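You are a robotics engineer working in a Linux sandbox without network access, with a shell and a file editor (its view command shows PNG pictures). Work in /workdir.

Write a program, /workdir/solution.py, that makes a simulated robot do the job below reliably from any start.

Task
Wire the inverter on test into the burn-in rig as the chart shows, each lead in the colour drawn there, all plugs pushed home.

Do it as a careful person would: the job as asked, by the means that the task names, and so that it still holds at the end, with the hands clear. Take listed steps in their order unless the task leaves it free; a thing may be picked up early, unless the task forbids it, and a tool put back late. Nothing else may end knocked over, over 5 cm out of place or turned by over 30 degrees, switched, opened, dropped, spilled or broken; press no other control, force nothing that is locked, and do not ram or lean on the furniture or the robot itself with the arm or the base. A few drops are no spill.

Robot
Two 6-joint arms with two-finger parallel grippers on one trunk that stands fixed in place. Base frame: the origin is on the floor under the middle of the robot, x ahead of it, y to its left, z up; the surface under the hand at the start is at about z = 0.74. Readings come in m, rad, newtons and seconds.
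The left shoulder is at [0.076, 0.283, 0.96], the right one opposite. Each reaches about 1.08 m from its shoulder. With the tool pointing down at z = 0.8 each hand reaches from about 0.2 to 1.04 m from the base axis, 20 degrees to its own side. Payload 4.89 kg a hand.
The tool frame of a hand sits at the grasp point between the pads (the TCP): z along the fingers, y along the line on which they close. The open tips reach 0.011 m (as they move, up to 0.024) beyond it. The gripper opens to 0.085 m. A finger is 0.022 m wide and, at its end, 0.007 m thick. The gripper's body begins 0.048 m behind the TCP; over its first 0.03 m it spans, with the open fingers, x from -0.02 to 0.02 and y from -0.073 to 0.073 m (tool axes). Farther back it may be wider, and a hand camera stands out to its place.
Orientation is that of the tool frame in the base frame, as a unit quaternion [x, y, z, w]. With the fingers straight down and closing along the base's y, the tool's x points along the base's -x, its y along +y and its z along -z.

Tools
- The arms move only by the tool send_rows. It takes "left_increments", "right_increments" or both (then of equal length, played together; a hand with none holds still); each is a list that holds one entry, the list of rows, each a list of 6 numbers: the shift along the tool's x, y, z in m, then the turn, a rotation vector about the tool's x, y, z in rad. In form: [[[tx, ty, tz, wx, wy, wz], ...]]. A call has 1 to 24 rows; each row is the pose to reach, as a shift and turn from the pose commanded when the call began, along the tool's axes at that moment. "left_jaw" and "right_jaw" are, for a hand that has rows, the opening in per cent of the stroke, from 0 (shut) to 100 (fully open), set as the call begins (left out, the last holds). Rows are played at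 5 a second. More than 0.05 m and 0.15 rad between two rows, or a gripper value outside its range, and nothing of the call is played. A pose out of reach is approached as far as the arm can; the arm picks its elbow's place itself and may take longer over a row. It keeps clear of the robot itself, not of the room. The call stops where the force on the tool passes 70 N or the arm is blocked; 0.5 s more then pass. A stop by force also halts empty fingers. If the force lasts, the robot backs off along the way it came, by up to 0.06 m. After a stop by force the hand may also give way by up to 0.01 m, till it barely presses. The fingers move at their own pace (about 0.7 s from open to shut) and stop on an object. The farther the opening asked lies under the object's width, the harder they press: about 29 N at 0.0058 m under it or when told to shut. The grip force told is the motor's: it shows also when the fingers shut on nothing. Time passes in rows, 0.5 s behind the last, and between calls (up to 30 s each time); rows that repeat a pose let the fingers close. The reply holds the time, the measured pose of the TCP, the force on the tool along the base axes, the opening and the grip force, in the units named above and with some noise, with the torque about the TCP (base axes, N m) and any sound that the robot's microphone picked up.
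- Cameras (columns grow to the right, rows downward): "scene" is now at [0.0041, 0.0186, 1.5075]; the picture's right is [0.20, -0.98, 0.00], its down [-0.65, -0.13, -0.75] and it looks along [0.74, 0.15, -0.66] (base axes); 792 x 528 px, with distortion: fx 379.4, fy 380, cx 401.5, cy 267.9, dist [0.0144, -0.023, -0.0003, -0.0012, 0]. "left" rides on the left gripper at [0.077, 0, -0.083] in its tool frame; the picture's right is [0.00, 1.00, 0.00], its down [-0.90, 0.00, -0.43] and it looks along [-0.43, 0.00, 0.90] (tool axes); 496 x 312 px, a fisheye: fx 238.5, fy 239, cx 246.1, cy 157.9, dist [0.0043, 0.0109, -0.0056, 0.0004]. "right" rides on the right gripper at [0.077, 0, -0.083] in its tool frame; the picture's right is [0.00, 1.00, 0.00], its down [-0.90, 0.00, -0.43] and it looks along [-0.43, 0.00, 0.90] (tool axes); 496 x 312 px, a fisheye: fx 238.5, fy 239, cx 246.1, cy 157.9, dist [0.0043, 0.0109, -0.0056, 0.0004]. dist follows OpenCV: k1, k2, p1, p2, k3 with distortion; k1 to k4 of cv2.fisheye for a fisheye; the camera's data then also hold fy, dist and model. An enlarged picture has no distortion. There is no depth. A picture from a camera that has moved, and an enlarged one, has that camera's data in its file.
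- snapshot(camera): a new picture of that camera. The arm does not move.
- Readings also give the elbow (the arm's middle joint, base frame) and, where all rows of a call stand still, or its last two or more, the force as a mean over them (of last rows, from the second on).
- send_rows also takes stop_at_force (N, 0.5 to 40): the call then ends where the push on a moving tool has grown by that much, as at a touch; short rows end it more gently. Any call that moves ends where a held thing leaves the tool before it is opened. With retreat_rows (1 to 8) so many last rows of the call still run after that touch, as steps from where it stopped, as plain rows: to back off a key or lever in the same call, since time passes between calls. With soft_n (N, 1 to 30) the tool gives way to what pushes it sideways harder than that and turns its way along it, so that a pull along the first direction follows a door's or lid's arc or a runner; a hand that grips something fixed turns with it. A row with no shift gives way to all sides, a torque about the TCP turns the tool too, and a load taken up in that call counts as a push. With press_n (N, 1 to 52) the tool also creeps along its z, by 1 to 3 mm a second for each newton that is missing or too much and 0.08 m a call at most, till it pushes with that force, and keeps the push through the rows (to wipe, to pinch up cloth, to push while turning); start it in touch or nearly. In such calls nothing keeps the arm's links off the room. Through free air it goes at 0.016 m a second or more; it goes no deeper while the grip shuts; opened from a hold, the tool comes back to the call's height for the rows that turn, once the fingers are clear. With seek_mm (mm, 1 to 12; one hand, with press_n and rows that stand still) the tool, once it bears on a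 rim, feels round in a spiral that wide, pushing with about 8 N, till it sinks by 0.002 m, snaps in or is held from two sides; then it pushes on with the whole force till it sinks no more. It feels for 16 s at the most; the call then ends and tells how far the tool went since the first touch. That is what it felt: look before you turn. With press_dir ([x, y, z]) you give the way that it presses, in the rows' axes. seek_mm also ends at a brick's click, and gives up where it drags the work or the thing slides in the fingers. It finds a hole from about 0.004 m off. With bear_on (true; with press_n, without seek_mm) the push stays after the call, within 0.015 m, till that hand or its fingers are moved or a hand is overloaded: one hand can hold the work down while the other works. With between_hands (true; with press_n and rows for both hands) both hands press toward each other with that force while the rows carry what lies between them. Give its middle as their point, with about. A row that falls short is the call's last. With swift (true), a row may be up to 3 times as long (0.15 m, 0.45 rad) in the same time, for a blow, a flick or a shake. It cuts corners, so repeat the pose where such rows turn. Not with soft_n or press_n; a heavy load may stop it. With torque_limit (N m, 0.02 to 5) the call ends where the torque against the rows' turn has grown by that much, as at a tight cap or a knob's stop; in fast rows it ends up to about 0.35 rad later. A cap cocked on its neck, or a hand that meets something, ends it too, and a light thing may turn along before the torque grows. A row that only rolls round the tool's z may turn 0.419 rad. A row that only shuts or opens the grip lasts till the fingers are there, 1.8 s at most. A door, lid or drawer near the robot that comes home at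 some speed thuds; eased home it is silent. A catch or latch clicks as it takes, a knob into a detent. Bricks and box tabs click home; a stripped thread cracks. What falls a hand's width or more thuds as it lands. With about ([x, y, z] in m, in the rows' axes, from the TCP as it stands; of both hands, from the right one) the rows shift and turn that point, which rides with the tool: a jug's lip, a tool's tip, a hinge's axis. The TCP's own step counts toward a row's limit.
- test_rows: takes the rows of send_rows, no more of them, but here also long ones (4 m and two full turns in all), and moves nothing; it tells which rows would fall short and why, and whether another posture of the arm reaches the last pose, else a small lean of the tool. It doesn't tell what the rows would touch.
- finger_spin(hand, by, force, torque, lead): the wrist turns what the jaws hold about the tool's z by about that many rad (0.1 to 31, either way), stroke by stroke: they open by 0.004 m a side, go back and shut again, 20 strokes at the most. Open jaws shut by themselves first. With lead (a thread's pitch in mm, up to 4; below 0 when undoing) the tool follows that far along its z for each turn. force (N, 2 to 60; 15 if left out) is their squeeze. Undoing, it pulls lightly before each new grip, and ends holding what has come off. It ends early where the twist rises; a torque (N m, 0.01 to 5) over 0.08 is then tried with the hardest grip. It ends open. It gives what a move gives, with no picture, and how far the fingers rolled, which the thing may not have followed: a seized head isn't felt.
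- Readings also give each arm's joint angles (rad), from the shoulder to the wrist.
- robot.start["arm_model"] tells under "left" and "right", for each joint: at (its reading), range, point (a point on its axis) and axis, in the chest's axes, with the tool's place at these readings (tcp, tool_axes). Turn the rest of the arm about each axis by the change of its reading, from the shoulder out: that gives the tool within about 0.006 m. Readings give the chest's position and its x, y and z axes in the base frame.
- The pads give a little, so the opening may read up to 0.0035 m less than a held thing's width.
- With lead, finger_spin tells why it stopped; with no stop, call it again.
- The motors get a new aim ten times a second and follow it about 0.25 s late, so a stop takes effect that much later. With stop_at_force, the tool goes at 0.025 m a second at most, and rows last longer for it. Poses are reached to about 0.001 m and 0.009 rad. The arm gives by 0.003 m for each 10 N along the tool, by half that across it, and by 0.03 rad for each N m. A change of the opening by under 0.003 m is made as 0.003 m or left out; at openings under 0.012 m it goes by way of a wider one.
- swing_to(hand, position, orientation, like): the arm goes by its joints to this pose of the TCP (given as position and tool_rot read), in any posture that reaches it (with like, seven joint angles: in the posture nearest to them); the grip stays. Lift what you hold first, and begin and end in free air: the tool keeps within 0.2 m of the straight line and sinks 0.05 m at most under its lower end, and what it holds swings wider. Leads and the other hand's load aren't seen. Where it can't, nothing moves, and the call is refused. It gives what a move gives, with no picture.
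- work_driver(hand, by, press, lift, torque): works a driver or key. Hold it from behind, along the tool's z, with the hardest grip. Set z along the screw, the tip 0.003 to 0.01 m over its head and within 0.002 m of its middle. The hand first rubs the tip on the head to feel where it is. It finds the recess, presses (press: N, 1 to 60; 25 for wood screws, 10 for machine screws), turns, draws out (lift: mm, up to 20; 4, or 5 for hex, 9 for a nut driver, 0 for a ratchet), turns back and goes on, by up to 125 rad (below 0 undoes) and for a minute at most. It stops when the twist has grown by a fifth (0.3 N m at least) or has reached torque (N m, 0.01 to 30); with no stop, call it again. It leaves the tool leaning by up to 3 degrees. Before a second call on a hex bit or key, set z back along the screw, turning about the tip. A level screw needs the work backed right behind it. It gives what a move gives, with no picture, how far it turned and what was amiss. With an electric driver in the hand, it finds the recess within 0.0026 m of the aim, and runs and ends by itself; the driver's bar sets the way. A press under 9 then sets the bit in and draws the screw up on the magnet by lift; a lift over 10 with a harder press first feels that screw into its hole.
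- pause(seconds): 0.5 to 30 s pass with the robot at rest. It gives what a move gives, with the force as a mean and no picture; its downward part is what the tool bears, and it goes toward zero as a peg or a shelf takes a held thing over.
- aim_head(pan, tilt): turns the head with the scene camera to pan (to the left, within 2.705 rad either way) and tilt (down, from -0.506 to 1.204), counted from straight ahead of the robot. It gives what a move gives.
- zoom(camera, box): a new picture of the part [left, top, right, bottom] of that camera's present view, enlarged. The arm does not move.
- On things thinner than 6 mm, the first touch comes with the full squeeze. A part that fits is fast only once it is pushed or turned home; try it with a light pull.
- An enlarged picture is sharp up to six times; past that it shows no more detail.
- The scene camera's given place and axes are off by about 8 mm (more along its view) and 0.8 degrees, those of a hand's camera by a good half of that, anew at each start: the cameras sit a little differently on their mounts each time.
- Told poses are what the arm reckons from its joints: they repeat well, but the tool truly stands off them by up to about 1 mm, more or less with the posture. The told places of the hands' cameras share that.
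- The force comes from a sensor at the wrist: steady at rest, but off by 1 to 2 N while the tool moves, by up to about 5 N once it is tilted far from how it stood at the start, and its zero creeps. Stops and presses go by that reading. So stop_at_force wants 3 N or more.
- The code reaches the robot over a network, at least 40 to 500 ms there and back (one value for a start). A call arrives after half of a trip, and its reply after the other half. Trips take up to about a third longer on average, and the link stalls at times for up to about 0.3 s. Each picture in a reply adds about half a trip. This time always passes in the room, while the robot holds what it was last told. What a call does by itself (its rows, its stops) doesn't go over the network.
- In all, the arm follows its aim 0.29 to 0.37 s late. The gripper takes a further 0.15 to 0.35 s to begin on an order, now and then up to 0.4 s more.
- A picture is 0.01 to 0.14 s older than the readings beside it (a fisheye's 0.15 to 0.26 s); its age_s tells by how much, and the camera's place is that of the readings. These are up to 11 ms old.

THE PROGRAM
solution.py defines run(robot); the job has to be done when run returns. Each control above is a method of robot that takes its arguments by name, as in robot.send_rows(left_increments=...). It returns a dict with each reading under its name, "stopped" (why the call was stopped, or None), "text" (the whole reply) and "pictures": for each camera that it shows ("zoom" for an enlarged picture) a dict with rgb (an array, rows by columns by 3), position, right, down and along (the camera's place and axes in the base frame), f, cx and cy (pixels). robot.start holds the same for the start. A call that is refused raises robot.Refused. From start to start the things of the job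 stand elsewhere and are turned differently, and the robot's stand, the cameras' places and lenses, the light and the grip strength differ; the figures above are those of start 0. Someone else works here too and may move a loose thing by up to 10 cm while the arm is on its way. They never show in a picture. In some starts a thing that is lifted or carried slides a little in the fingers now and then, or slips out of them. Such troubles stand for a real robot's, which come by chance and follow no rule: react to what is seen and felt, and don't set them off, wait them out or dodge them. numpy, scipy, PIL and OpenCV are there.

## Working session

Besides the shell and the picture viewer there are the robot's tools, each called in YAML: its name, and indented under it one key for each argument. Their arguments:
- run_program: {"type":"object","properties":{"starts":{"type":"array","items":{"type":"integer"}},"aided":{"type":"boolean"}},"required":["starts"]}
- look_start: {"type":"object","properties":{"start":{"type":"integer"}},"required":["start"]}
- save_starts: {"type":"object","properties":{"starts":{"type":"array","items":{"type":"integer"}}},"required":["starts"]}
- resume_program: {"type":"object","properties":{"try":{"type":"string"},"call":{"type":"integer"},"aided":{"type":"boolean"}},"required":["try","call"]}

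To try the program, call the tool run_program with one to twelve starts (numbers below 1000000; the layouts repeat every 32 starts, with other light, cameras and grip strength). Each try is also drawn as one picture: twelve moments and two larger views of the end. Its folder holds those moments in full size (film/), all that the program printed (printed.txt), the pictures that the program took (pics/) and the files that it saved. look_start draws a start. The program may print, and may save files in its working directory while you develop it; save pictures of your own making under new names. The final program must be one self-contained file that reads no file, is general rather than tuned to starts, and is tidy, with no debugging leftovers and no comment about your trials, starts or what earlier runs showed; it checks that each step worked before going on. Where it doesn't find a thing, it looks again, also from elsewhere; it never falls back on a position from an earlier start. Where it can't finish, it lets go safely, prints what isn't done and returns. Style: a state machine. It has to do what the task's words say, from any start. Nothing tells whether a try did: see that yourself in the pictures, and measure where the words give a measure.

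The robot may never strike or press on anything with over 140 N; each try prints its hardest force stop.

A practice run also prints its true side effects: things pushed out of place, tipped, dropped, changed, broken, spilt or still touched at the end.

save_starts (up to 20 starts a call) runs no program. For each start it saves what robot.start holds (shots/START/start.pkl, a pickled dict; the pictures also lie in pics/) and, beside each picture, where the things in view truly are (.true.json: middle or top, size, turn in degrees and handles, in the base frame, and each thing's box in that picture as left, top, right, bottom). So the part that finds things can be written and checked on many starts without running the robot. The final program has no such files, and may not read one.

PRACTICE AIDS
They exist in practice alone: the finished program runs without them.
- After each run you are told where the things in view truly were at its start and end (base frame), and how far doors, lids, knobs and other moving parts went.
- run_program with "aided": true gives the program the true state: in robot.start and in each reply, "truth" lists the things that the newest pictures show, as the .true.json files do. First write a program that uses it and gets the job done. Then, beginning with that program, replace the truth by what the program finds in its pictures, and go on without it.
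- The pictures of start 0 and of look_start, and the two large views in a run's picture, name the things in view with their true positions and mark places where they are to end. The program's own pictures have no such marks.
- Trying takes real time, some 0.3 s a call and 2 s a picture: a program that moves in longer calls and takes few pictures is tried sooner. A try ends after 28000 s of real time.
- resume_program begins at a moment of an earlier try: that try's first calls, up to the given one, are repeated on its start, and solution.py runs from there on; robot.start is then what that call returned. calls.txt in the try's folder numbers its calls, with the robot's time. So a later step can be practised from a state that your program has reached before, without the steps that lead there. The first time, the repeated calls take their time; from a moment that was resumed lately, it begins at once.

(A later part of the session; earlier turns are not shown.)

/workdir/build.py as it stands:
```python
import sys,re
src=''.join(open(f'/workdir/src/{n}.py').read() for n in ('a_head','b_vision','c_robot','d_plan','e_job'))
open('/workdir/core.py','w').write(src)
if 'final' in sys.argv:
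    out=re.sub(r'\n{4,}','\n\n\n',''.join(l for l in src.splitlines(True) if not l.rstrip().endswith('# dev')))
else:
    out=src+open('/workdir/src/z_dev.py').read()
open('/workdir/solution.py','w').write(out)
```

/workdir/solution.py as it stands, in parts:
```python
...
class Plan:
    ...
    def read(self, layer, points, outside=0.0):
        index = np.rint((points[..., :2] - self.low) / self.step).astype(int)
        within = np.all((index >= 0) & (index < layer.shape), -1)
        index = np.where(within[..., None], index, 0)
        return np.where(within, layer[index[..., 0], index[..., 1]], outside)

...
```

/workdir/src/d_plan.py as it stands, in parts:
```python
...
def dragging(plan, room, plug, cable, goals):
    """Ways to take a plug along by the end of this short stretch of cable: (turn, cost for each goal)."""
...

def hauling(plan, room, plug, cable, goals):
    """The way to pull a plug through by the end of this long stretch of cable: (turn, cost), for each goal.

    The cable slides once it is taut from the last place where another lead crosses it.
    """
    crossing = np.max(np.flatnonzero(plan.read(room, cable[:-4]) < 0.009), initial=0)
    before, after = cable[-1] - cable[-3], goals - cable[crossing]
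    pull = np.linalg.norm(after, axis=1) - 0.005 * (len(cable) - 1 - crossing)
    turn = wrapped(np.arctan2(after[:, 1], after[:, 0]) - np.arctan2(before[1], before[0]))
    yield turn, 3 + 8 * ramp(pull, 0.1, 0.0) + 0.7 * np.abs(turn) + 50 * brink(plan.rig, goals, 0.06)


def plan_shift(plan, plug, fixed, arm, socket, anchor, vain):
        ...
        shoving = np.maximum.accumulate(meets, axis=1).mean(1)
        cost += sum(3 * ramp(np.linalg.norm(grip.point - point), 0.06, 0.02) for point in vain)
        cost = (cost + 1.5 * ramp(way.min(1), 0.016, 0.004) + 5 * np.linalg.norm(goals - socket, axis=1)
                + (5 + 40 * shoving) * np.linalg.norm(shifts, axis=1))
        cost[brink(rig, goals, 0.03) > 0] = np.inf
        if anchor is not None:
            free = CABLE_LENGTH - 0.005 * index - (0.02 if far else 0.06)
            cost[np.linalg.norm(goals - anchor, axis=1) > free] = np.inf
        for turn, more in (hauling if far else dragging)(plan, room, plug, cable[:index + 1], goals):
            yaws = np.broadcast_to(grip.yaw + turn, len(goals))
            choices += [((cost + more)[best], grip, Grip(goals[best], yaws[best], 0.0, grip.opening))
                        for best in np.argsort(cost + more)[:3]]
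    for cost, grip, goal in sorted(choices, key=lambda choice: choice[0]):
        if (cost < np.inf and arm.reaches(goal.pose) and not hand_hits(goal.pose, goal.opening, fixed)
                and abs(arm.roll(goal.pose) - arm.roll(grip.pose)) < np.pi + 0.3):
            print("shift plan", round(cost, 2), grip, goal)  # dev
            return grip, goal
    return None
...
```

resume_program:
  try: "041_start239"
  call: 178

```text
start 239: the program ran to its end; ended at 854 s after 152 calls; force stops 0; side effects: rig red shunt lead b is still touched; picture: runs/043_start239/film.png
truly, at the start (base frame, m): red test lead middle [0.618, 0.308, 0.743]; red banana plug middle [0.727, 0.344, 0.746], turned -88.0 degrees; red banana plug middle [0.729, 0.28, 0.746], turned -88.0 degrees; black test lead middle [0.583, 0.137, 0.742]; black banana plug middle [0.698, 0.146, 0.746], turned -102.0 degrees; black banana plug middle [0.684, 0.084, 0.746], turned -102.0 degrees; red test lead middle [0.677, 0.114, 0.745]; red banana plug middle [0.786, 0.133, 0.746], turned -93.0 degrees; red banana plug middle [0.783, 0.069, 0.746], turned -93.0 degrees; brown test lead middle [0.636, -0.191, 0.744]; brown banana plug middle [0.747, -0.142, 0.746], turned -80.0 degrees; brown banana plug middle [0.741, -0.2, 0.746], turned -76.0 degrees; blue test lead middle [0.667, 0.001, 0.743]; blue banana plug middle [0.782, 0.0, 0.746], turned -106.0 degrees; blue banana plug middle [0.764, -0.061, 0.746], turned -106.0 degrees; green test lead middle [0.648, -0.276, 0.744]
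truly, at the end (base frame, m): red test lead middle [0.618, 0.308, 0.743]; red banana plug middle [0.727, 0.344, 0.746], turned -88.0 degrees; red banana plug middle [0.729, 0.28, 0.746], turned -88.0 degrees; black test lead middle [0.583, 0.137, 0.742]; black banana plug middle [0.698, 0.146, 0.746], turned -102.0 degrees; black banana plug middle [0.684, 0.084, 0.746], turned -102.0 degrees; red test lead middle [0.699, 0.091, 0.764]; red banana plug middle [0.821, 0.135, 0.782], turned -90.0 degrees; red banana plug middle [0.785, 0.015, 0.781], turned -90.0 degrees; brown test lead middle [0.719, -0.137, 0.761]; brown banana plug middle [0.821, -0.051, 0.782], turned -90.0 degrees; brown banana plug middle [0.821, -0.221, 0.782], turned -90.0 degrees; blue test lead middle [0.718, -0.184, 0.766]; blue banana plug middle [0.821, -0.097, 0.782], turned -90.0 degrees; blue banana plug middle [0.821, -0.271, 0.782], turned -90.0 degrees; green test lead middle [0.719, -0.234, 0.761]
7 459.7 load L: no room to grip the plug, drawing it clear
25 515.8 inverter L: no room to grip the plug, drawing it clear
gaps [-0.3, -0.1, 0.1, 0.1, 1.0, 0.4, 0.6] real 588
```

resume_program:
  try: "041_start239"
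  call: 523

```text
start 239: the program ran to its end; ended at 1984 s after 158 calls; force stops 0; side effects: rig red shunt lead b is still touched; picture: runs/044_start239/film.png
truly, at the start (base frame, m): red test lead middle [0.618, 0.308, 0.743]; red banana plug middle [0.727, 0.344, 0.746], turned -88.0 degrees; red banana plug middle [0.729, 0.28, 0.746], turned -88.0 degrees; black test lead middle [0.583, 0.137, 0.742]; black banana plug middle [0.698, 0.146, 0.746], turned -102.0 degrees; black banana plug middle [0.684, 0.084, 0.746], turned -102.0 degrees; red test lead middle [0.677, 0.114, 0.745]; red banana plug middle [0.786, 0.133, 0.746], turned -93.0 degrees; red banana plug middle [0.783, 0.069, 0.746], turned -93.0 degrees; brown test lead middle [0.636, -0.191, 0.744]; brown banana plug middle [0.747, -0.142, 0.746], turned -80.0 degrees; brown banana plug middle [0.741, -0.2, 0.746], turned -76.0 degrees; blue test lead middle [0.667, 0.001, 0.743]; blue banana plug middle [0.782, 0.0, 0.746], turned -106.0 degrees; blue banana plug middle [0.764, -0.061, 0.746], turned -106.0 degrees; green test lead middle [0.648, -0.276, 0.744]
truly, at the end (base frame, m): red test lead middle [0.618, 0.308, 0.743]; red banana plug middle [0.727, 0.344, 0.746], turned -88.0 degrees; red banana plug middle [0.729, 0.28, 0.746], turned -88.0 degrees; black test lead middle [0.583, 0.137, 0.743]; black banana plug middle [0.698, 0.146, 0.746], turned -102.0 degrees; black banana plug middle [0.684, 0.084, 0.746], turned -102.0 degrees; red test lead middle [0.715, 0.081, 0.764]; red banana plug middle [0.821, 0.135, 0.782], turned -90.0 degrees; red banana plug middle [0.821, 0.015, 0.782], turned -90.0 degrees; brown test lead middle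 [0.727, -0.125, 0.761]; brown banana plug middle [0.821, -0.051, 0.782], turned -90.0 degrees; brown banana plug middle [0.821, -0.221, 0.782], turned -90.0 degrees; blue test lead middle [0.719, -0.183, 0.761]; blue banana plug middle [0.821, -0.097, 0.782], turned -90.0 degrees; blue banana plug middle [0.821, -0.271, 0.782], turned -90.0 degrees; green test lead middle [0.724, -0.233, 0.757]
7 1528.9 load L: no room to grip the plug, drawing it clear
24 1595.6 load L: no room to grip the plug, drawing it clear
42 1653.7 load L: no room to grip the plug, drawing it clear
59 1720.2 load L: no room to grip the plug, drawing it clear
gaps [-0.3, -0.1, -0.1, 0.1, -0.3, 0.5, 0.3] real 619
```

```bash
cd /workdir && echo 5000 > stop.txt && python build.py final && python lint.py; cp solution.py final_i.py; cp -r src src_v45; grep -n "dev\b\|print(" solution.py; wc -l solution.py; awk 'length>112' solution.py | head
```

```text
hauling unused locals {'plug'}
lint done 1614
1172:                print(f"The robot refused a call: {refusal}")
1177:        print(f"{NAME[self.socket]}: {what}")
1194:        print("The rig's sockets were not found.")
1201:                print(f"The {arm.name} hand's camera did not find the sockets.")
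1604:        print("All six leads are in.")
1608:        print("Not plugged home:", ", ".join(undone))
1614 solution.py
```

```bash
cd /workdir && python - <<'E'
p='src/d_plan.py'; s=open(p).read()
s=s.replace("def hauling(plan, room, plug, cable, goals):","def hauling(plan, room, cable, goals):")
s=s.replace("""        for turn, more in (hauling if far else dragging)(plan, room, plug, cable[:index + 1], goals):
""","""        stretch = cable[:index + 1]
        ways = hauling(plan, room, stretch, goals) if far else dragging(plan, room, plug, stretch, goals)
        for turn, more in ways:
""")
open(p,'w').write(s)
E
python build.py && timeout 500 python dr4.py 041:239 brown 9 2>&1 | tail -8; python build.py final && python lint.py; cp solution.py final_i.py; rm -rf src_v45; cp -r src src_v45; md5sum solution.py
```

```text
316 [ 0.806 -0.164] -1 1 (array([ 0.65 , -0.168]), False, array([-0.01,  0.11]), np.float64(0.01))
335 [ 0.797 -0.132] 24 0 (array([ 0.648, -0.165]), False, array([-0.02,  0.11]), np.float64(-0.0))
457 [ 0.804 -0.15 ] 25 0 (array([ 0.744, -0.181]), True, array([-0.07,  0.01]), np.float64(0.0))
498 [ 0.805 -0.15 ] 26 1 (array([ 0.655, -0.17 ]), True, array([-0.03,  0.1 ]), np.float64(0.08))
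536 [ 0.809 -0.126] 36 0 (array([ 0.749, -0.174]), True, array([-0.08, -0.01]), np.float64(-0.13))
555 [ 0.811 -0.129] 40 1 (array([ 0.747, -0.189]), True, array([-0.07, -0.02]), np.float64(0.0))
572 [ 0.811 -0.128] 42 2 (array([ 0.682, -0.121]), True, array([0.01, 0.11]), np.float64(0.44))
711 [ 0.809 -0.12 ] 39 3 (array([ 0.675, -0.112]), False, array([0.07, 0.08]), np.float64(-0.03))
lint done 1616
e0a7601db800d9eb7df88348f32db581  solution.py
```

run_program:
  starts: [303,291,287,283,280,272,274,277,289,293,297,335]

```text
start 303: the program ran to its end; ended at 1481 s after 545 calls; force stops 0; side effects: none; picture: runs/045_start303/film.png
truly, at the start (base frame, m): red test lead middle [0.618, 0.308, 0.743]; red banana plug middle [0.727, 0.344, 0.746], turned -88.0 degrees; red banana plug middle [0.729, 0.28, 0.746], turned -88.0 degrees; black test lead middle [0.583, 0.137, 0.742]; black banana plug middle [0.698, 0.146, 0.746], turned -102.0 degrees; black banana plug middle [0.684, 0.084, 0.746], turned -102.0 degrees; red test lead middle [0.677, 0.114, 0.745]; red banana plug middle [0.786, 0.133, 0.746], turned -93.0 degrees; red banana plug middle [0.783, 0.069, 0.746], turned -93.0 degrees; brown test lead middle [0.636, -0.191, 0.744]; brown banana plug middle [0.747, -0.142, 0.746], turned -80.0 degrees; brown banana plug middle [0.741, -0.2, 0.746], turned -76.0 degrees; blue test lead middle [0.667, 0.001, 0.743]; blue banana plug middle [0.782, 0.0, 0.746], turned -106.0 degrees; blue banana plug middle [0.764, -0.061, 0.746], turned -106.0 degrees; green test lead middle [0.648, -0.276, 0.744]
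truly, at the end (base frame, m): red test lead middle [0.716, 0.254, 0.761]; red banana plug middle [0.821, 0.324, 0.782], turned -90.0 degrees; red banana plug middle [0.821, 0.183, 0.782], turned -90.0 degrees; black test lead middle [0.725, 0.167, 0.76]; black banana plug middle [0.821, 0.274, 0.782], turned -90.0 degrees; black banana plug middle [0.821, 0.061, 0.782], turned -90.0 degrees; red test lead middle [0.715, 0.08, 0.764]; red banana plug middle [0.821, 0.135, 0.782], turned -90.0 degrees; red banana plug middle [0.821, 0.015, 0.782], turned -90.0 degrees; brown test lead middle [0.719, -0.134, 0.761]; brown banana plug middle [0.821, -0.051, 0.782], turned -90.0 degrees; brown banana plug middle [0.821, -0.221, 0.782], turned -90.0 degrees; blue test lead middle [0.748, -0.201, 0.768]; blue banana plug middle [0.821, -0.097, 0.782], turned -90.0 degrees; blue banana plug middle [0.821, -0.271, 0.782], turned -91.0 degrees; green test lead middle [0.72, -0.227, 0.76]
inverter L: no room to grip the plug, drawing it clear
load L: no room to grip the plug, drawing it clear
load N: no room to grip the plug, drawing it clear
load N: the fingers did not close on the plug alone
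load L: no room to grip the plug, drawing it clear
load L: no room to grip the plug, drawing it clear
load L: no room to grip the plug, drawing it clear
supply -: no room to grip the plug, drawing it clear
All six leads are in.

start 291: the program ran to its end; ended at 1889 s after 683 calls; force stops 0; side effects: none; picture: runs/045_start291/film.png
truly, at the start (base frame, m): red test lead middle [0.601, 0.242, 0.743]; red banana plug middle [0.693, 0.31, 0.746], turned -71.0 degrees; red banana plug middle [0.715, 0.25, 0.746], turned -72.0 degrees; black test lead middle [0.546, 0.149, 0.743]; black banana plug middle [0.661, 0.141, 0.746], turned -104.0 degrees; black banana plug middle [0.641, 0.1, 0.746], turned -103.0 degrees; red test lead middle [0.616, -0.004, 0.743]; red banana plug middle [0.714, 0.056, 0.746], turned -75.0 degrees; red banana plug middle [0.731, -0.006, 0.746], turned -75.0 degrees; brown test lead middle [0.558, -0.184, 0.744]; brown banana plug middle [0.669, -0.207, 0.746], turned -117.0 degrees; brown banana plug middle [0.642, -0.263, 0.746], turned -120.0 degrees; blue test lead middle [0.576, -0.107, 0.744]; blue banana plug middle [0.681, -0.059, 0.746], turned -80.0 degrees; blue banana plug middle [0.689, -0.123, 0.746], turned -84.0 degrees; green test lead middle [0.544, -0.398, 0.743]
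truly, at the end (base frame, m): red test lead middle [0.666, 0.202, 0.76]; red banana plug middle [0.771, 0.274, 0.782], turned -90.0 degrees; red banana plug middle [0.771, 0.133, 0.782], turned -90.0 degrees; black test lead middle [0.674, 0.117, 0.766]; black banana plug middle [0.771, 0.224, 0.782], turned -90.0 degrees; black banana plug middle [0.771, 0.011, 0.782], turned -90.0 degrees; red test lead middle [0.664, 0.025, 0.761]; red banana plug middle [0.771, 0.085, 0.782], turned -90.0 degrees; red banana plug middle [0.771, -0.035, 0.782], turned -90.0 degrees; brown test lead middle [0.673, -0.202, 0.759]; brown banana plug middle [0.771, -0.101, 0.782], turned -90.0 degrees; brown banana plug middle [0.771, -0.271, 0.782], turned -90.0 degrees; blue test lead middle [0.686, -0.243, 0.771]; blue banana plug middle [0.771, -0.147, 0.782], turned -90.0 degrees; blue banana plug middle [0.771, -0.321, 0.782], turned -91.0 degrees; green test lead middle [0.672, -0.297, 0.761]
supply -: no room to grip the plug, drawing it clear
load N: no room to grip the plug, drawing it clear
load N: the plug slipped out of the fingers
load N: no room to grip the plug as it stands
load N: no room to grip the plug, drawing it clear
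load N: a cable hangs on the hand
load N: no room to grip the plug, drawing it clear
load N: no room to grip the plug, drawing it clear
load N: no room to grip the plug, drawing it clear
load N: no room to grip the plug, drawing it clear
inverter N: the plug is not quite home
load N: no room to grip the plug, drawing it clear
load N: a cable hangs on the hand
load N: no room to grip the plug as it stands
load N: no room to grip the plug, drawing it clear
load N: no room to grip the plug, drawing it clear
load N: a cable hangs on the hand
load N: a cable hangs on the hand
inverter N: the plug is not quite home
All six leads are in.

start 287: the program ran to its end; ended at 1516 s after 522 calls; force stops 0; side effects: none; picture: runs/045_start287/film.png
truly, at the start (base frame, m): red test lead middle [0.654, 0.324, 0.744]; red banana plug middle [0.761, 0.383, 0.746], turned -75.0 degrees; red banana plug middle [0.76, 0.319, 0.746], turned -75.0 degrees; black test lead middle [0.644, 0.229, 0.744]; black banana plug middle [0.748, 0.241, 0.746], turned -105.0 degrees; black banana plug middle [0.755, 0.176, 0.746], turned -101.0 degrees; red test lead middle [0.707, 0.135, 0.743]; red banana plug middle [0.823, 0.124, 0.746], turned -115.0 degrees; red banana plug middle [0.796, 0.066, 0.746], turned -115.0 degrees; brown test lead middle [0.719, -0.13, 0.744]; brown banana plug middle [0.832, -0.149, 0.746], turned -115.0 degrees; brown banana plug middle [0.804, -0.206, 0.746], turned -116.0 degrees; blue test lead middle [0.69, -0.039, 0.744]; blue banana plug middle [0.802, 0.005, 0.746], turned -84.0 degrees; blue banana plug middle [0.797, -0.06, 0.746], turned -82.0 degrees; green test lead middle [0.649, -0.339, 0.743]
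truly, at the end (base frame, m): red test lead middle [0.767, 0.259, 0.762]; red banana plug middle [0.871, 0.324, 0.782], turned -90.0 degrees; red banana plug middle [0.871, 0.183, 0.782], turned -90.0 degrees; black test lead middle [0.775, 0.17, 0.763]; black banana plug middle [0.871, 0.274, 0.782], turned -90.0 degrees; black banana plug middle [0.871, 0.061, 0.782], turned -90.0 degrees; red test lead middle [0.765, 0.072, 0.761]; red banana plug middle [0.871, 0.135, 0.782], turned -90.0 degrees; red banana plug middle [0.871, 0.015, 0.782], turned -90.0 degrees; brown test lead middle [0.769, -0.136, 0.76]; brown banana plug middle [0.871, -0.051, 0.782], turned -90.0 degrees; brown banana plug middle [0.871, -0.221, 0.782], turned -90.0 degrees; blue test lead middle [0.768, -0.184, 0.763]; blue banana plug middle [0.871, -0.097, 0.782], turned -90.0 degrees; blue banana plug middle [0.871, -0.271, 0.782], turned -90.0 degrees; green test lead middle [0.769, -0.233, 0.762]
inverter L: no room to grip the plug, drawing it clear
load N: no room to grip the plug, drawing it clear
ammeter IN: no room to grip the plug as it stands
ammeter IN: no room to grip the plug, drawing it clear
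ammeter IN: no room to grip the plug, drawing it clear
ammeter IN: no room to grip the plug, drawing it clear
ammeter IN: no room to grip the plug, drawing it clear
All six leads are in.

start 283: the program ran to its end; ended at 1168 s after 433 calls; force stops 0; side effects: none; picture: runs/045_start283/film.png
truly, at the start (base frame, m): red test lead middle [0.613, 0.361, 0.743]; red banana plug middle [0.727, 0.374, 0.746], turned -100.0 degrees; red banana plug middle [0.716, 0.311, 0.746], turned -100.0 degrees; black test lead middle [0.566, 0.226, 0.743]; black banana plug middle [0.676, 0.258, 0.746], turned -90.0 degrees; black banana plug middle [0.676, 0.194, 0.746], turned -90.0 degrees; red test lead middle [0.601, 0.071, 0.743]; red banana plug middle [0.685, 0.15, 0.746], turned -63.0 degrees; red banana plug middle [0.714, 0.093, 0.746], turned -63.0 degrees; brown test lead middle [0.583, -0.201, 0.743]; brown banana plug middle [0.663, -0.118, 0.746], turned -60.0 degrees; brown banana plug middle [0.694, -0.174, 0.746], turned -60.0 degrees; blue test lead middle [0.632, -0.029, 0.743]; blue banana plug middle [0.737, 0.017, 0.746], turned -83.0 degrees; blue banana plug middle [0.745, -0.047, 0.746], turned -83.0 degrees; green test lead middle [0.554, -0.274, 0.744]
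truly, at the end (base frame, m): red test lead middle [0.666, 0.303, 0.761]; red banana plug middle [0.771, 0.374, 0.782], turned -90.0 degrees; red banana plug middle [0.771, 0.233, 0.782], turned -90.0 degrees; black test lead middle [0.674, 0.219, 0.764]; black banana plug middle [0.771, 0.324, 0.782], turned -90.0 degrees; black banana plug middle [0.771, 0.111, 0.782], turned -91.0 degrees; red test lead middle [0.664, 0.124, 0.761]; red banana plug middle [0.771, 0.185, 0.782], turned -90.0 degrees; red banana plug middle [0.771, 0.065, 0.782], turned -90.0 degrees; brown test lead middle [0.67, -0.097, 0.762]; brown banana plug middle [0.771, -0.001, 0.782], turned -90.0 degrees; brown banana plug middle [0.771, -0.171, 0.782], turned -90.0 degrees; blue test lead middle [0.671, -0.12, 0.764]; blue banana plug middle [0.771, -0.047, 0.782], turned -90.0 degrees; blue banana plug middle [0.771, -0.221, 0.782], turned -90.0 degrees; green test lead middle [0.668, -0.182, 0.766]
inverter N: no room to grip the plug, drawing it clear
inverter DC-: no room to grip the plug, drawing it clear
All six leads are in.

start 280: the program ran to its end; ended at 1278 s after 500 calls; force stops 0; side effects: none; picture: runs/045_start280/film.png
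truly, at the start (base frame, m): red test lead middle [0.645, 0.204, 0.745]; red banana plug middle [0.732, 0.279, 0.746], turned -66.0 degrees; red banana plug middle [0.756, 0.223, 0.746], turned -63.0 degrees; black test lead middle [0.672, 0.145, 0.743]; black banana plug middle [0.784, 0.171, 0.746], turned -89.0 degrees; black banana plug middle [0.78, 0.107, 0.746], turned -94.0 degrees; red test lead middle [0.678, 0.027, 0.743]; red banana plug middle [0.792, 0.044, 0.746], turned -98.0 degrees; red banana plug middle [0.783, -0.019, 0.746], turned -98.0 degrees; brown test lead middle [0.697, -0.234, 0.744]; brown banana plug middle [0.803, -0.185, 0.746], turned -80.0 degrees; brown banana plug middle [0.809, -0.251, 0.746], turned -80.0 degrees; blue test lead middle [0.719, -0.104, 0.743]; blue banana plug middle [0.824, -0.059, 0.746], turned -83.0 degrees; blue banana plug middle [0.832, -0.123, 0.746], turned -83.0 degrees; green test lead middle [0.685, -0.322, 0.744]
truly, at the end (base frame, m): red test lead middle [0.766, 0.202, 0.761]; red banana plug middle [0.871, 0.274, 0.782], turned -90.0 degrees; red banana plug middle [0.871, 0.133, 0.782], turned -90.0 degrees; black test lead middle [0.774, 0.118, 0.765]; black banana plug middle [0.871, 0.224, 0.782], turned -90.0 degrees; black banana plug middle [0.871, 0.011, 0.782], turned -90.0 degrees; red test lead middle [0.765, 0.026, 0.761]; red banana plug middle [0.871, 0.085, 0.782], turned -90.0 degrees; red banana plug middle [0.871, -0.035, 0.782], turned -90.0 degrees; brown test lead middle [0.77, -0.186, 0.759]; brown banana plug middle [0.871, -0.101, 0.782], turned -90.0 degrees; brown banana plug middle [0.871, -0.271, 0.782], turned -90.0 degrees; blue test lead middle [0.769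, -0.237, 0.762]; blue banana plug middle [0.871, -0.147, 0.782], turned -90.0 degrees; blue banana plug middle [0.871, -0.321, 0.782], turned -90.0 degrees; green test lead middle [0.77, -0.287, 0.762]
inverter N: no room to grip the plug, drawing it clear
inverter EARTH: no room to grip the plug, drawing it clear
inverter EARTH: no room to grip the plug, drawing it clear
inverter EARTH: no room to grip the plug, drawing it clear
inverter EARTH: no room to grip the plug, drawing it clear
All six leads are in.

start 272: the program ran to its end; ended at 1192 s after 447 calls; force stops 0; side effects: none; picture: runs/045_start272/film.png
truly, at the start (base frame, m): red test lead middle [0.566, 0.268, 0.743]; red banana plug middle [0.675, 0.302, 0.746], turned -89.0 degrees; red banana plug middle [0.677, 0.238, 0.746], turned -89.0 degrees; black test lead middle [0.614, 0.039, 0.744]; black banana plug middle [0.712, 0.082, 0.746], turned -85.0 degrees; black banana plug middle [0.734, 0.021, 0.746], turned -88.0 degrees; red test lead middle [0.607, 0.02, 0.743]; red banana plug middle [0.718, 0.051, 0.746], turned -90.0 degrees; red banana plug middle [0.716, -0.013, 0.746], turned -90.0 degrees; brown test lead middle [0.634, -0.171, 0.744]; brown banana plug middle [0.742, -0.21, 0.746], turned -126.0 degrees; brown banana plug middle [0.704, -0.261, 0.746], turned -127.0 degrees; blue test lead middle [0.641, -0.085, 0.743]; blue banana plug middle [0.755, -0.07, 0.746], turned -98.0 degrees; blue banana plug middle [0.744, -0.126, 0.746], turned -98.0 degrees; green test lead middle [0.599, -0.421, 0.743]
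truly, at the end (base frame, m): red test lead middle [0.666, 0.203, 0.761]; red banana plug middle [0.771, 0.274, 0.782], turned -90.0 degrees; red banana plug middle [0.771, 0.133, 0.782], turned -90.0 degrees; black test lead middle [0.673, 0.117, 0.766]; black banana plug middle [0.771, 0.224, 0.782], turned -90.0 degrees; black banana plug middle [0.771, 0.011, 0.782], turned -90.0 degrees; red test lead middle [0.664, 0.023, 0.761]; red banana plug middle [0.771, 0.085, 0.782], turned -90.0 degrees; red banana plug middle [0.771, -0.035, 0.782], turned -90.0 degrees; brown test lead middle [0.669, -0.188, 0.761]; brown banana plug middle [0.771, -0.101, 0.782], turned -90.0 degrees; brown banana plug middle [0.771, -0.271, 0.782], turned -90.0 degrees; blue test lead middle [0.668, -0.234, 0.763]; blue banana plug middle [0.771, -0.147, 0.782], turned -90.0 degrees; blue banana plug middle [0.771, -0.321, 0.782], turned -90.0 degrees; green test lead middle [0.668, -0.281, 0.764]
inverter N: no room to grip the plug, drawing it clear
inverter L: no room to grip the plug, drawing it clear
All six leads are in.

start 274: the program ran to its end; ended at 1230 s after 480 calls; force stops 0; side effects: none; picture: runs/045_start274/film.png
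truly, at the start (base frame, m): red test lead middle [0.616, 0.333, 0.743]; red banana plug middle [0.699, 0.412, 0.746], turned -63.0 degrees; red banana plug middle [0.729, 0.355, 0.746], turned -63.0 degrees; black test lead middle [0.575, 0.209, 0.742]; black banana plug middle [0.685, 0.242, 0.746], turned -89.0 degrees; black banana plug middle [0.686, 0.178, 0.746], turned -89.0 degrees; red test lead middle [0.64, 0.098, 0.743]; red banana plug middle [0.752, 0.125, 0.746], turned -93.0 degrees; red banana plug middle [0.749, 0.061, 0.746], turned -93.0 degrees; brown test lead middle [0.61, -0.105, 0.744]; brown banana plug middle [0.721, -0.063, 0.746], turned -82.0 degrees; brown banana plug middle [0.719, -0.133, 0.746], turned -87.0 degrees; blue test lead middle [0.692, -0.042, 0.743]; blue banana plug middle [0.798, 0.003, 0.746], turned -83.0 degrees; blue banana plug middle [0.805, -0.061, 0.746], turned -83.0 degrees; green test lead middle [0.59, -0.258, 0.743]
truly, at the end (base frame, m): red test lead middle [0.716, 0.304, 0.761]; red banana plug middle [0.821, 0.374, 0.782], turned -90.0 degrees; red banana plug middle [0.821, 0.233, 0.782], turned -90.0 degrees; black test lead middle [0.725, 0.218, 0.764]; black banana plug middle [0.821, 0.324, 0.782], turned -90.0 degrees; black banana plug middle [0.821, 0.111, 0.782], turned -90.0 degrees; red test lead middle [0.714, 0.124, 0.761]; red banana plug middle [0.821, 0.185, 0.782], turned -90.0 degrees; red banana plug middle [0.821, 0.065, 0.782], turned -90.0 degrees; brown test lead middle [0.719, -0.092, 0.761]; brown banana plug middle [0.821, -0.001, 0.782], turned -90.0 degrees; brown banana plug middle [0.821, -0.171, 0.782], turned -90.0 degrees; blue test lead middle [0.719, -0.132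, 0.763]; blue banana plug middle [0.821, -0.047, 0.782], turned -90.0 degrees; blue banana plug middle [0.821, -0.221, 0.782], turned -90.0 degrees; green test lead middle [0.718, -0.181, 0.763]
inverter DC-: no room to grip the plug, drawing it clear
load N: no room to grip the plug, drawing it clear
inverter L: no room to grip the plug, drawing it clear
inverter L: no room to grip the plug, drawing it clear
All six leads are in.

start 277: the program ran to its end; ended at 1297 s after 497 calls; force stops 0; side effects: none; picture: runs/045_start277/film.png
truly, at the start (base frame, m): red test lead middle [0.58, 0.232, 0.743]; red banana plug middle [0.685, 0.286, 0.746], turned -76.0 degrees; red banana plug middle [0.69, 0.226, 0.746], turned -78.0 degrees; black test lead middle [0.598, 0.14, 0.744]; black banana plug middle [0.712, 0.147, 0.746], turned -102.0 degrees; black banana plug middle [0.699, 0.087, 0.746], turned -103.0 degrees; red test lead middle [0.631, -0.01, 0.743]; red banana plug middle [0.735, 0.038, 0.746], turned -81.0 degrees; red banana plug middle [0.745, -0.025, 0.746], turned -81.0 degrees; brown test lead middle [0.518, -0.111, 0.742]; brown banana plug middle [0.632, -0.117, 0.746], turned -109.0 degrees; brown banana plug middle [0.611, -0.177, 0.746], turned -109.0 degrees; blue test lead middle [0.622, -0.218, 0.746]; blue banana plug middle [0.716, -0.155, 0.746], turned -71.0 degrees; blue banana plug middle [0.737, -0.216, 0.746], turned -71.0 degrees; green test lead middle [0.57, -0.378, 0.743]
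truly, at the end (base frame, m): red test lead middle [0.666, 0.204, 0.761]; red banana plug middle [0.771, 0.274, 0.782], turned -90.0 degrees; red banana plug middle [0.771, 0.133, 0.782], turned -90.0 degrees; black test lead middle [0.674, 0.118, 0.764]; black banana plug middle [0.771, 0.224, 0.782], turned -90.0 degrees; black banana plug middle [0.771, 0.011, 0.782], turned -90.0 degrees; red test lead middle [0.664, 0.024, 0.761]; red banana plug middle [0.771, 0.085, 0.782], turned -90.0 degrees; red banana plug middle [0.771, -0.035, 0.782], turned -90.0 degrees; brown test lead middle [0.668, -0.185, 0.763]; brown banana plug middle [0.771, -0.101, 0.782], turned -90.0 degrees; brown banana plug middle [0.771, -0.271, 0.782], turned -90.0 degrees; blue test lead middle [0.669, -0.231, 0.762]; blue banana plug middle [0.771, -0.147, 0.782], turned -90.0 degrees; blue banana plug middle [0.771, -0.321, 0.782], turned -90.0 degrees; green test lead middle [0.668, -0.283, 0.764]
load L: no room to grip the plug, drawing it clear
inverter DC-: no room to grip the plug, drawing it clear
ammeter IN: no room to grip the plug, drawing it clear
inverter EARTH: no room to grip the plug, drawing it clear
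All six leads are in.

start 289: the program ran to its end; ended at 1489 s after 537 calls; force stops 0; side effects: none; picture: runs/045_start289/film.png
truly, at the start (base frame, m): red test lead middle [0.688, 0.351, 0.743]; red banana plug middle [0.798, 0.384, 0.746], turned -89.0 degrees; red banana plug middle [0.799, 0.32, 0.746], turned -89.0 degrees; black test lead middle [0.648, 0.227, 0.743]; black banana plug middle [0.762, 0.237, 0.746], turned -101.0 degrees; black banana plug middle [0.75, 0.175, 0.746], turned -101.0 degrees; red test lead middle [0.654, 0.021, 0.743]; red banana plug middle [0.745, 0.09, 0.746], turned -69.0 degrees; red banana plug middle [0.768, 0.031, 0.746], turned -69.0 degrees; brown test lead middle [0.687, -0.139, 0.743]; brown banana plug middle [0.8, -0.124, 0.746], turned -99.0 degrees; brown banana plug middle [0.791, -0.187, 0.746], turned -99.0 degrees; blue test lead middle [0.745, -0.027, 0.744]; blue banana plug middle [0.846, 0.032, 0.746], turned -81.0 degrees; blue banana plug middle [0.855, -0.031, 0.746], turned -81.0 degrees; green test lead middle [0.684, -0.291, 0.743]
truly, at the end (base frame, m): red test lead middle [0.766, 0.253, 0.761]; red banana plug middle [0.871, 0.324, 0.782], turned -91.0 degrees; red banana plug middle [0.871, 0.183, 0.782], turned -90.0 degrees; black test lead middle [0.774, 0.167, 0.764]; black banana plug middle [0.871, 0.274, 0.782], turned -90.0 degrees; black banana plug middle [0.871, 0.061, 0.782], turned -90.0 degrees; red test lead middle [0.764, 0.074, 0.761]; red banana plug middle [0.871, 0.135, 0.782], turned -90.0 degrees; red banana plug middle [0.871, 0.015, 0.782], turned -90.0 degrees; brown test lead middle [0.771, -0.137, 0.757]; brown banana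 plug middle [0.871, -0.051, 0.782], turned -90.0 degrees; brown banana plug middle [0.871, -0.221, 0.782], turned -90.0 degrees; blue test lead middle [0.794, -0.197, 0.771]; blue banana plug middle [0.871, -0.097, 0.782], turned -89.0 degrees; blue banana plug middle [0.871, -0.271, 0.782], turned 89.0 degrees; green test lead middle [0.769, -0.234, 0.763]
load EARTH: the plug will not go home, taking it out
load EARTH: the plug is not quite home
load EARTH: the plug is not quite home
load EARTH: the plug is not quite home
inverter EARTH: the plug is not quite home
load N: no room to grip the plug, drawing it clear
inverter L: the plug is not quite home
All six leads are in.

start 293: the program ran to its end; ended at 1103 s after 427 calls; force stops 0; side effects: none; picture: runs/045_start293/film.png
truly, at the start (base frame, m): red test lead middle [0.662, 0.377, 0.745]; red banana plug middle [0.767, 0.425, 0.746], turned -82.0 degrees; red banana plug middle [0.774, 0.363, 0.746], turned -82.0 degrees; black test lead middle [0.674, 0.321, 0.743]; black banana plug middle [0.787, 0.303, 0.746], turned -115.0 degrees; black banana plug middle [0.76, 0.245, 0.746], turned -115.0 degrees; red test lead middle [0.715, 0.175, 0.743]; red banana plug middle [0.827, 0.151, 0.746], turned -118.0 degrees; red banana plug middle [0.797, 0.095, 0.746], turned -118.0 degrees; brown test lead middle [0.623, -0.065, 0.742]; brown banana plug middle [0.723, -0.008, 0.746], turned -76.0 degrees; brown banana plug middle [0.738, -0.07, 0.746], turned -76.0 degrees; blue test lead middle [0.709, -0.045, 0.745]; blue banana plug middle [0.805, 0.013, 0.746], turned -73.0 degrees; blue banana plug middle [0.824, -0.048, 0.746], turned -73.0 degrees; green test lead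 middle [0.712, -0.265, 0.743]
truly, at the end (base frame, m): red test lead middle [0.766, 0.303, 0.761]; red banana plug middle [0.871, 0.374, 0.782], turned -90.0 degrees; red banana plug middle [0.871, 0.233, 0.782], turned -90.0 degrees; black test lead middle [0.774, 0.218, 0.764]; black banana plug middle [0.871, 0.324, 0.782], turned -90.0 degrees; black banana plug middle [0.871, 0.111, 0.782], turned -90.0 degrees; red test lead middle [0.765, 0.126, 0.761]; red banana plug middle [0.871, 0.185, 0.782], turned -90.0 degrees; red banana plug middle [0.871, 0.065, 0.782], turned -90.0 degrees; brown test lead middle [0.768, -0.085, 0.762]; brown banana plug middle [0.871, -0.001, 0.782], turned -90.0 degrees; brown banana plug middle [0.871, -0.171, 0.782], turned -90.0 degrees; blue test lead middle [0.769, -0.132, 0.761]; blue banana plug middle [0.871, -0.047, 0.782], turned -90.0 degrees; blue banana plug middle [0.871, -0.221, 0.782], turned -90.0 degrees; green test lead middle [0.769, -0.183, 0.761]
load L: no room to grip the plug, drawing it clear
All six leads are in.

start 297: the program ran to its end; ended at 1081 s after 448 calls; force stops 0; side effects: none; picture: runs/045_start297/film.png
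truly, at the start (base frame, m): red test lead middle [0.602, 0.253, 0.743]; red banana plug middle [0.715, 0.237, 0.746], turned -114.0 degrees; red banana plug middle [0.689, 0.179, 0.746], turned -114.0 degrees; black test lead middle [0.634, 0.048, 0.743]; black banana plug middle [0.729, 0.112, 0.746], turned -72.0 degrees; black banana plug middle [0.749, 0.051, 0.746], turned -72.0 degrees; red test lead middle [0.683, -0.048, 0.743]; red banana plug middle [0.797, -0.03, 0.746], turned -97.0 degrees; red banana plug middle [0.788, -0.093, 0.746], turned -97.0 degrees; brown test lead middle [0.654, -0.345, 0.743]; brown banana plug middle [0.743, -0.273, 0.746], turned -67.0 degrees; brown banana plug middle [0.768, -0.332, 0.746], turned -67.0 degrees; blue test lead middle [0.668, -0.192, 0.743]; blue banana plug middle [0.774, -0.148, 0.746], turned -84.0 degrees; blue banana plug middle [0.781, -0.211, 0.746], turned -84.0 degrees; green test lead middle [0.664, -0.492, 0.743]
truly, at the end (base frame, m): red test lead middle [0.716, 0.154, 0.761]; red banana plug middle [0.821, 0.224, 0.782], turned -90.0 degrees; red banana plug middle [0.821, 0.083, 0.782], turned -90.0 degrees; black test lead middle [0.724, 0.068, 0.764]; black banana plug middle [0.821, 0.174, 0.782], turned -90.0 degrees; black banana plug middle [0.821, -0.039, 0.782], turned -90.0 degrees; red test lead middle [0.714, -0.026, 0.761]; red banana plug middle [0.821, 0.035, 0.782], turned -90.0 degrees; red banana plug middle [0.821, -0.085, 0.782], turned -90.0 degrees; brown test lead middle [0.72, -0.248, 0.761]; brown banana plug middle [0.821, -0.151, 0.782], turned -90.0 degrees; brown banana plug middle [0.821, -0.321, 0.782], turned -90.0 degrees; blue test lead middle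 [0.72, -0.273, 0.762]; blue banana plug middle [0.821, -0.197, 0.782], turned -90.0 degrees; blue banana plug middle [0.821, -0.371, 0.782], turned -90.0 degrees; green test lead middle [0.718, -0.331, 0.765]
load EARTH: no room to grip the plug, drawing it clear
inverter EARTH: the plug is not quite home
All six leads are in.

start 335: the program ran to its end; ended at 1382 s after 516 calls; force stops 0; side effects: none; picture: runs/045_start335/film.png
truly, at the start (base frame, m): red test lead middle [0.618, 0.308, 0.743]; red banana plug middle [0.727, 0.344, 0.746], turned -88.0 degrees; red banana plug middle [0.729, 0.28, 0.746], turned -88.0 degrees; black test lead middle [0.583, 0.137, 0.742]; black banana plug middle [0.698, 0.146, 0.746], turned -102.0 degrees; black banana plug middle [0.684, 0.084, 0.746], turned -102.0 degrees; red test lead middle [0.677, 0.114, 0.745]; red banana plug middle [0.786, 0.133, 0.746], turned -93.0 degrees; red banana plug middle [0.783, 0.069, 0.746], turned -93.0 degrees; brown test lead middle [0.636, -0.191, 0.744]; brown banana plug middle [0.747, -0.142, 0.746], turned -80.0 degrees; brown banana plug middle [0.741, -0.2, 0.746], turned -76.0 degrees; blue test lead middle [0.667, 0.001, 0.743]; blue banana plug middle [0.782, 0.0, 0.746], turned -106.0 degrees; blue banana plug middle [0.764, -0.061, 0.746], turned -106.0 degrees; green test lead middle [0.648, -0.276, 0.744]
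truly, at the end (base frame, m): red test lead middle [0.716, 0.254, 0.761]; red banana plug middle [0.821, 0.324, 0.782], turned -90.0 degrees; red banana plug middle [0.821, 0.183, 0.782], turned -90.0 degrees; black test lead middle [0.725, 0.167, 0.76]; black banana plug middle [0.821, 0.274, 0.782], turned -90.0 degrees; black banana plug middle [0.821, 0.061, 0.782], turned -90.0 degrees; red test lead middle [0.715, 0.08, 0.764]; red banana plug middle [0.821, 0.135, 0.782], turned -90.0 degrees; red banana plug middle [0.821, 0.015, 0.782], turned -90.0 degrees; brown test lead middle [0.721, -0.139, 0.762]; brown banana plug middle [0.821, -0.051, 0.782], turned -90.0 degrees; brown banana plug middle [0.821, -0.221, 0.782], turned -90.0 degrees; blue test lead middle [0.753, -0.201, 0.773]; blue banana plug middle [0.821, -0.097, 0.782], turned -90.0 degrees; blue banana plug middle [0.821, -0.271, 0.782], turned -85.0 degrees; green test lead middle [0.72, -0.228, 0.76]
inverter L: no room to grip the plug, drawing it clear
load L: no room to grip the plug, drawing it clear
load N: no room to grip the plug, drawing it clear
load L: no room to grip the plug, drawing it clear
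load L: no room to grip the plug, drawing it clear
supply -: no room to grip the plug, drawing it clear
All six leads are in.
```

```bash
cd /workdir && python ev_end.py 045 2>&1 | tail -14; cat ev_end.py; ls runs/045_start289 | head -20
```

```text
272 [0.5, 0.5, 0.5, 1.0, 0.4, 0.6, 0.3, 0.5, 0.6, 0.4, 0.6, 0.5]
274 [0.5, 0.3, 1.0, 0.6, 0.0, 0.9, 0.5, 0.7, 0.6, 0.7, 0.7, 0.5]
277 [0.3, 0.5, 0.4, 0.5, 0.5, 0.5, 0.5, 0.5, 0.6, 0.7, 0.5, 0.4]
280 [-0.2, -0.3, -0.2, 0.2, -0.2, 0.4, 0.2, 0.2, -0.1, -0.1, -0.7, 0.1]
283 [0.6, 0.3, 0.4, 0.6, -0.1, 0.8, 0.4, 0.9, 1.0, 0.7, 0.7, 0.8]
287 [0.2, 0.3, 0.1, 0.5, 0.3, 0.6, 0.5, 0.2, 0.4, 0.3, 0.2, 0.3]
289 [0.0, 0.0, 0.5, 1.0, 0.6, 0.7, 0.6, 0.5, 0.5, 0.5, 0.3, 0.6]
291 [0.3, 0.3, 0.5, 0.4, 0.5, 0.6, 0.7, 0.5, 0.5, 0.5, 0.6, 0.7]
293 [0.6, -0.1, 0.1, 0.1, 0.0, -0.0, 0.5, 0.1, 0.8, -0.2, 0.0, 0.1]
297 [0.4, 0.2, 0.4, 0.2, -0.2, 0.4, 0.4, 0.7, 0.4, 0.3, 0.5, 0.3]
303 [0.5, 0.3, 0.7, 0.5, 0.4, 0.5, 0.8, 0.2, 0.7, 0.6, 0.2, 0.5]
335 [0.5, 0.4, 0.6, 0.4, 0.6, 0.5, 0.7, 0.2, 0.9, 0.3, 1.0, 0.8]
import sys
from recal import *
core.print=lambda *a:None
ims=[]; S=1.4 if sys.argv[2:] else 0.68
for d in sorted(glob.glob(f'/workdir/runs/{int(sys.argv[1]):03d}_*')):
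    run=(int(sys.argv[1]),int(d.split('start')[-1])); R,sf,rigs,fixes=fullcal((int(sys.argv[2]),run[1]) if sys.argv[2:] else run)
    views=[View(P(f),sf) for f in zooms(run)[-3:]]
    g=[standing_out(views,R,i) for i in range(12)]
    print(run[1],[None if x is None else round(1e3*float(x),1) for x in g])
    ys=np.arange(0.02,-0.37,-0.0005); xs=np.arange(0.06,-0.17,-0.0005)
    pts=R.on_bench(xs[:,None,None],ys[None,:,None],BODY_RADIUS)
    rgb=views[2].sample(pts); rgb=np.where(np.isnan(rgb),views[0].sample(pts),rgb)
    im=cv2.resize(np.clip(np.nan_to_num(rgb)*200,0,255).astype(np.uint8),None,fx=S,fy=S,interpolation=cv2.INTER_AREA)
    cv2.putText(im,str(run[1]),(3,300),0,0.7,(255,255,0),2); ims.append(im)
show(ims)
calls.txt
film
film.png
pics
printed.txt
solution.py
```

View /workdir/v/a.png

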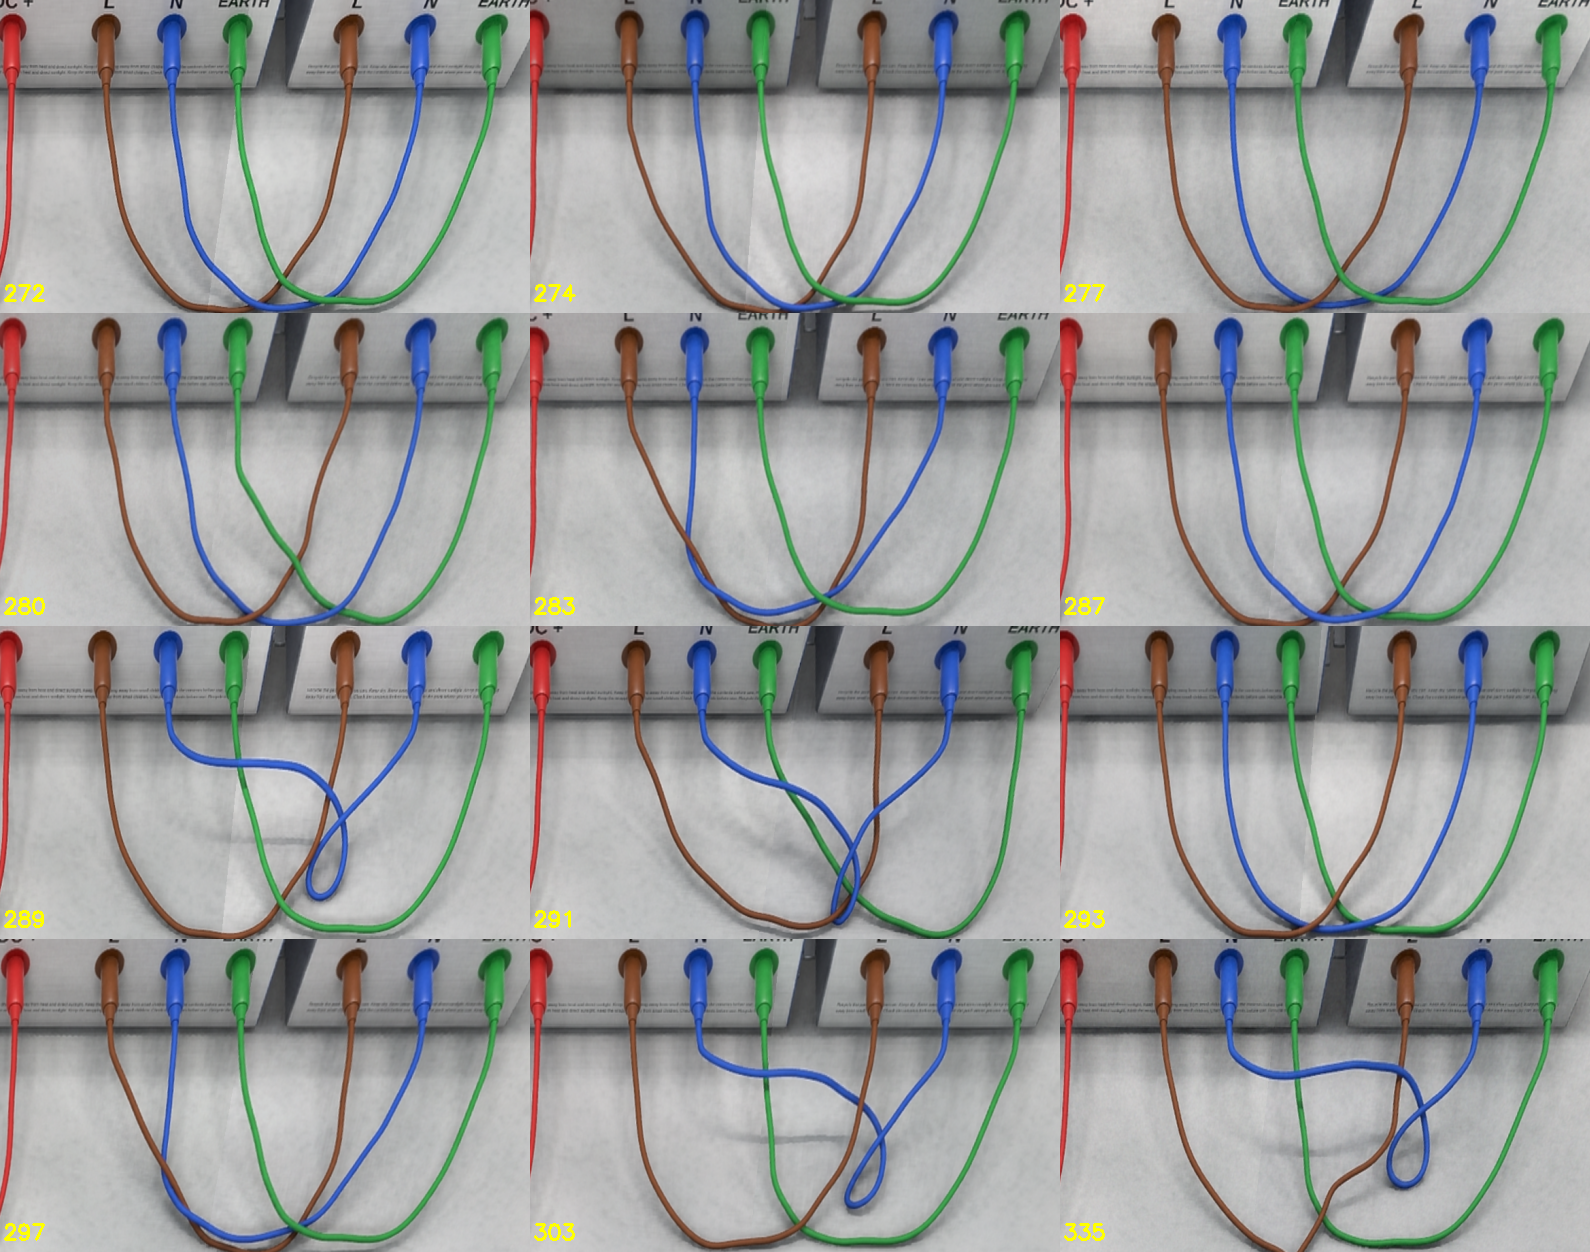

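```bash
cd /workdir && head -5 runs/045_start289/calls.txt; sed -n 40,150p runs/045_start289/calls.txt | cut -c1-220; cat runs/045_start289/printed.txt
```

```text
1 2.4 s send_rows
2 5.6 s send_rows
3 6.8 s aim_head
4 7.0 s snapshot
5 7.3 s zoom
40 58.5 s zoom
41 58.8 s zoom
42 59.2 s zoom
43 71.0 s send_rows
44 72.2 s pause
45 72.4 s zoom
46 75.2 s send_rows
47 76.4 s pause
48 76.6 s zoom
49 80.2 s send_rows
50 82.0 s send_rows
51 83.4 s send_rows
52 91.1 s send_rows
53 92.3 s pause
54 92.5 s zoom
55 94.4 s send_rows
56 95.9 s send_rows
57 98.9 s send_rows
58 100.4 s send_rows
59 101.8 s send_rows
60 103.2 s send_rows
61 104.7 s send_rows
62 106.1 s send_rows
63 108.3 s send_rows
64 110.1 s send_rows
65 111.5 s send_rows
66 113.4 s send_rows
67 120.1 s send_rows
68 146.9 s send_rows
69 147.1 s zoom
70 147.6 s zoom
71 147.9 s zoom
72 156.8 s send_rows
73 158.0 s pause
74 158.2 s zoom
75 161.2 s send_rows
76 162.4 s pause
77 162.6 s zoom
78 166.0 s send_rows
79 168.0 s send_rows
80 169.5 s send_rows
81 176.0 s send_rows
82 177.2 s pause
83 177.4 s zoom
84 179.6 s send_rows
85 180.8 s send_rows
86 183.9 s send_rows
87 185.3 s send_rows
88 186.7 s send_rows
89 188.2 s send_rows
90 189.6 s send_rows
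91 190.8 s send_rows
92 193.1 s send_rows
93 194.7 s send_rows
94 196.1 s send_rows
95 198.0 s send_rows
96 204.6 s send_rows
97 225.7 s send_rows
98 225.9 s zoom
99 226.2 s zoom
100 226.5 s zoom
101 236.3 s send_rows
102 237.5 s pause
103 237.7 s zoom
104 240.3 s send_rows
105 241.5 s pause
106 241.7 s zoom
107 245.2 s send_rows
108 247.3 s send_rows
109 248.7 s send_rows
110 254.3 s send_rows
111 255.6 s pause
112 255.8 s zoom
113 257.9 s send_rows
114 259.1 s send_rows
115 260.4 s send_rows
116 262.7 s send_rows
117 279.9 s send_rows
118 281.4 s send_rows
119 283.0 s send_rows
120 284.5 s send_rows
121 286.1 s send_rows
122 287.4 s send_rows
123 289.2 s send_rows
124 291.8 s send_rows
125 293.8 s send_rows
126 295.3 s send_rows
127 296.7 s send_rows
128 298.1 s send_rows
129 299.6 s send_rows
130 301.0 s send_rows
131 302.4 s send_rows
132 303.9 s send_rows
133 305.3 s send_rows
134 306.7 s send_rows
135 308.4 s send_rows
136 309.6 s send_rows
137 311.8 s send_rows
138 313.5 s send_rows
139 314.9 s send_rows
140 316.7 s send_rows
141 323.5 s send_rows
142 341.4 s send_rows
143 341.6 s zoom
144 341.9 s zoom
145 342.2 s zoom
146 350.1 s send_rows
147 352.8 s send_rows
148 354.8 s send_rows
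149 356.6 s send_rows
150 358.5 s send_rows
load EARTH: the plug will not go home, taking it out
load EARTH: the plug is not quite home
load EARTH: the plug is not quite home
load EARTH: the plug is not quite home
inverter EARTH: the plug is not quite home
load N: no room to grip the plug, drawing it clear
inverter L: the plug is not quite home
All six leads are in.
```

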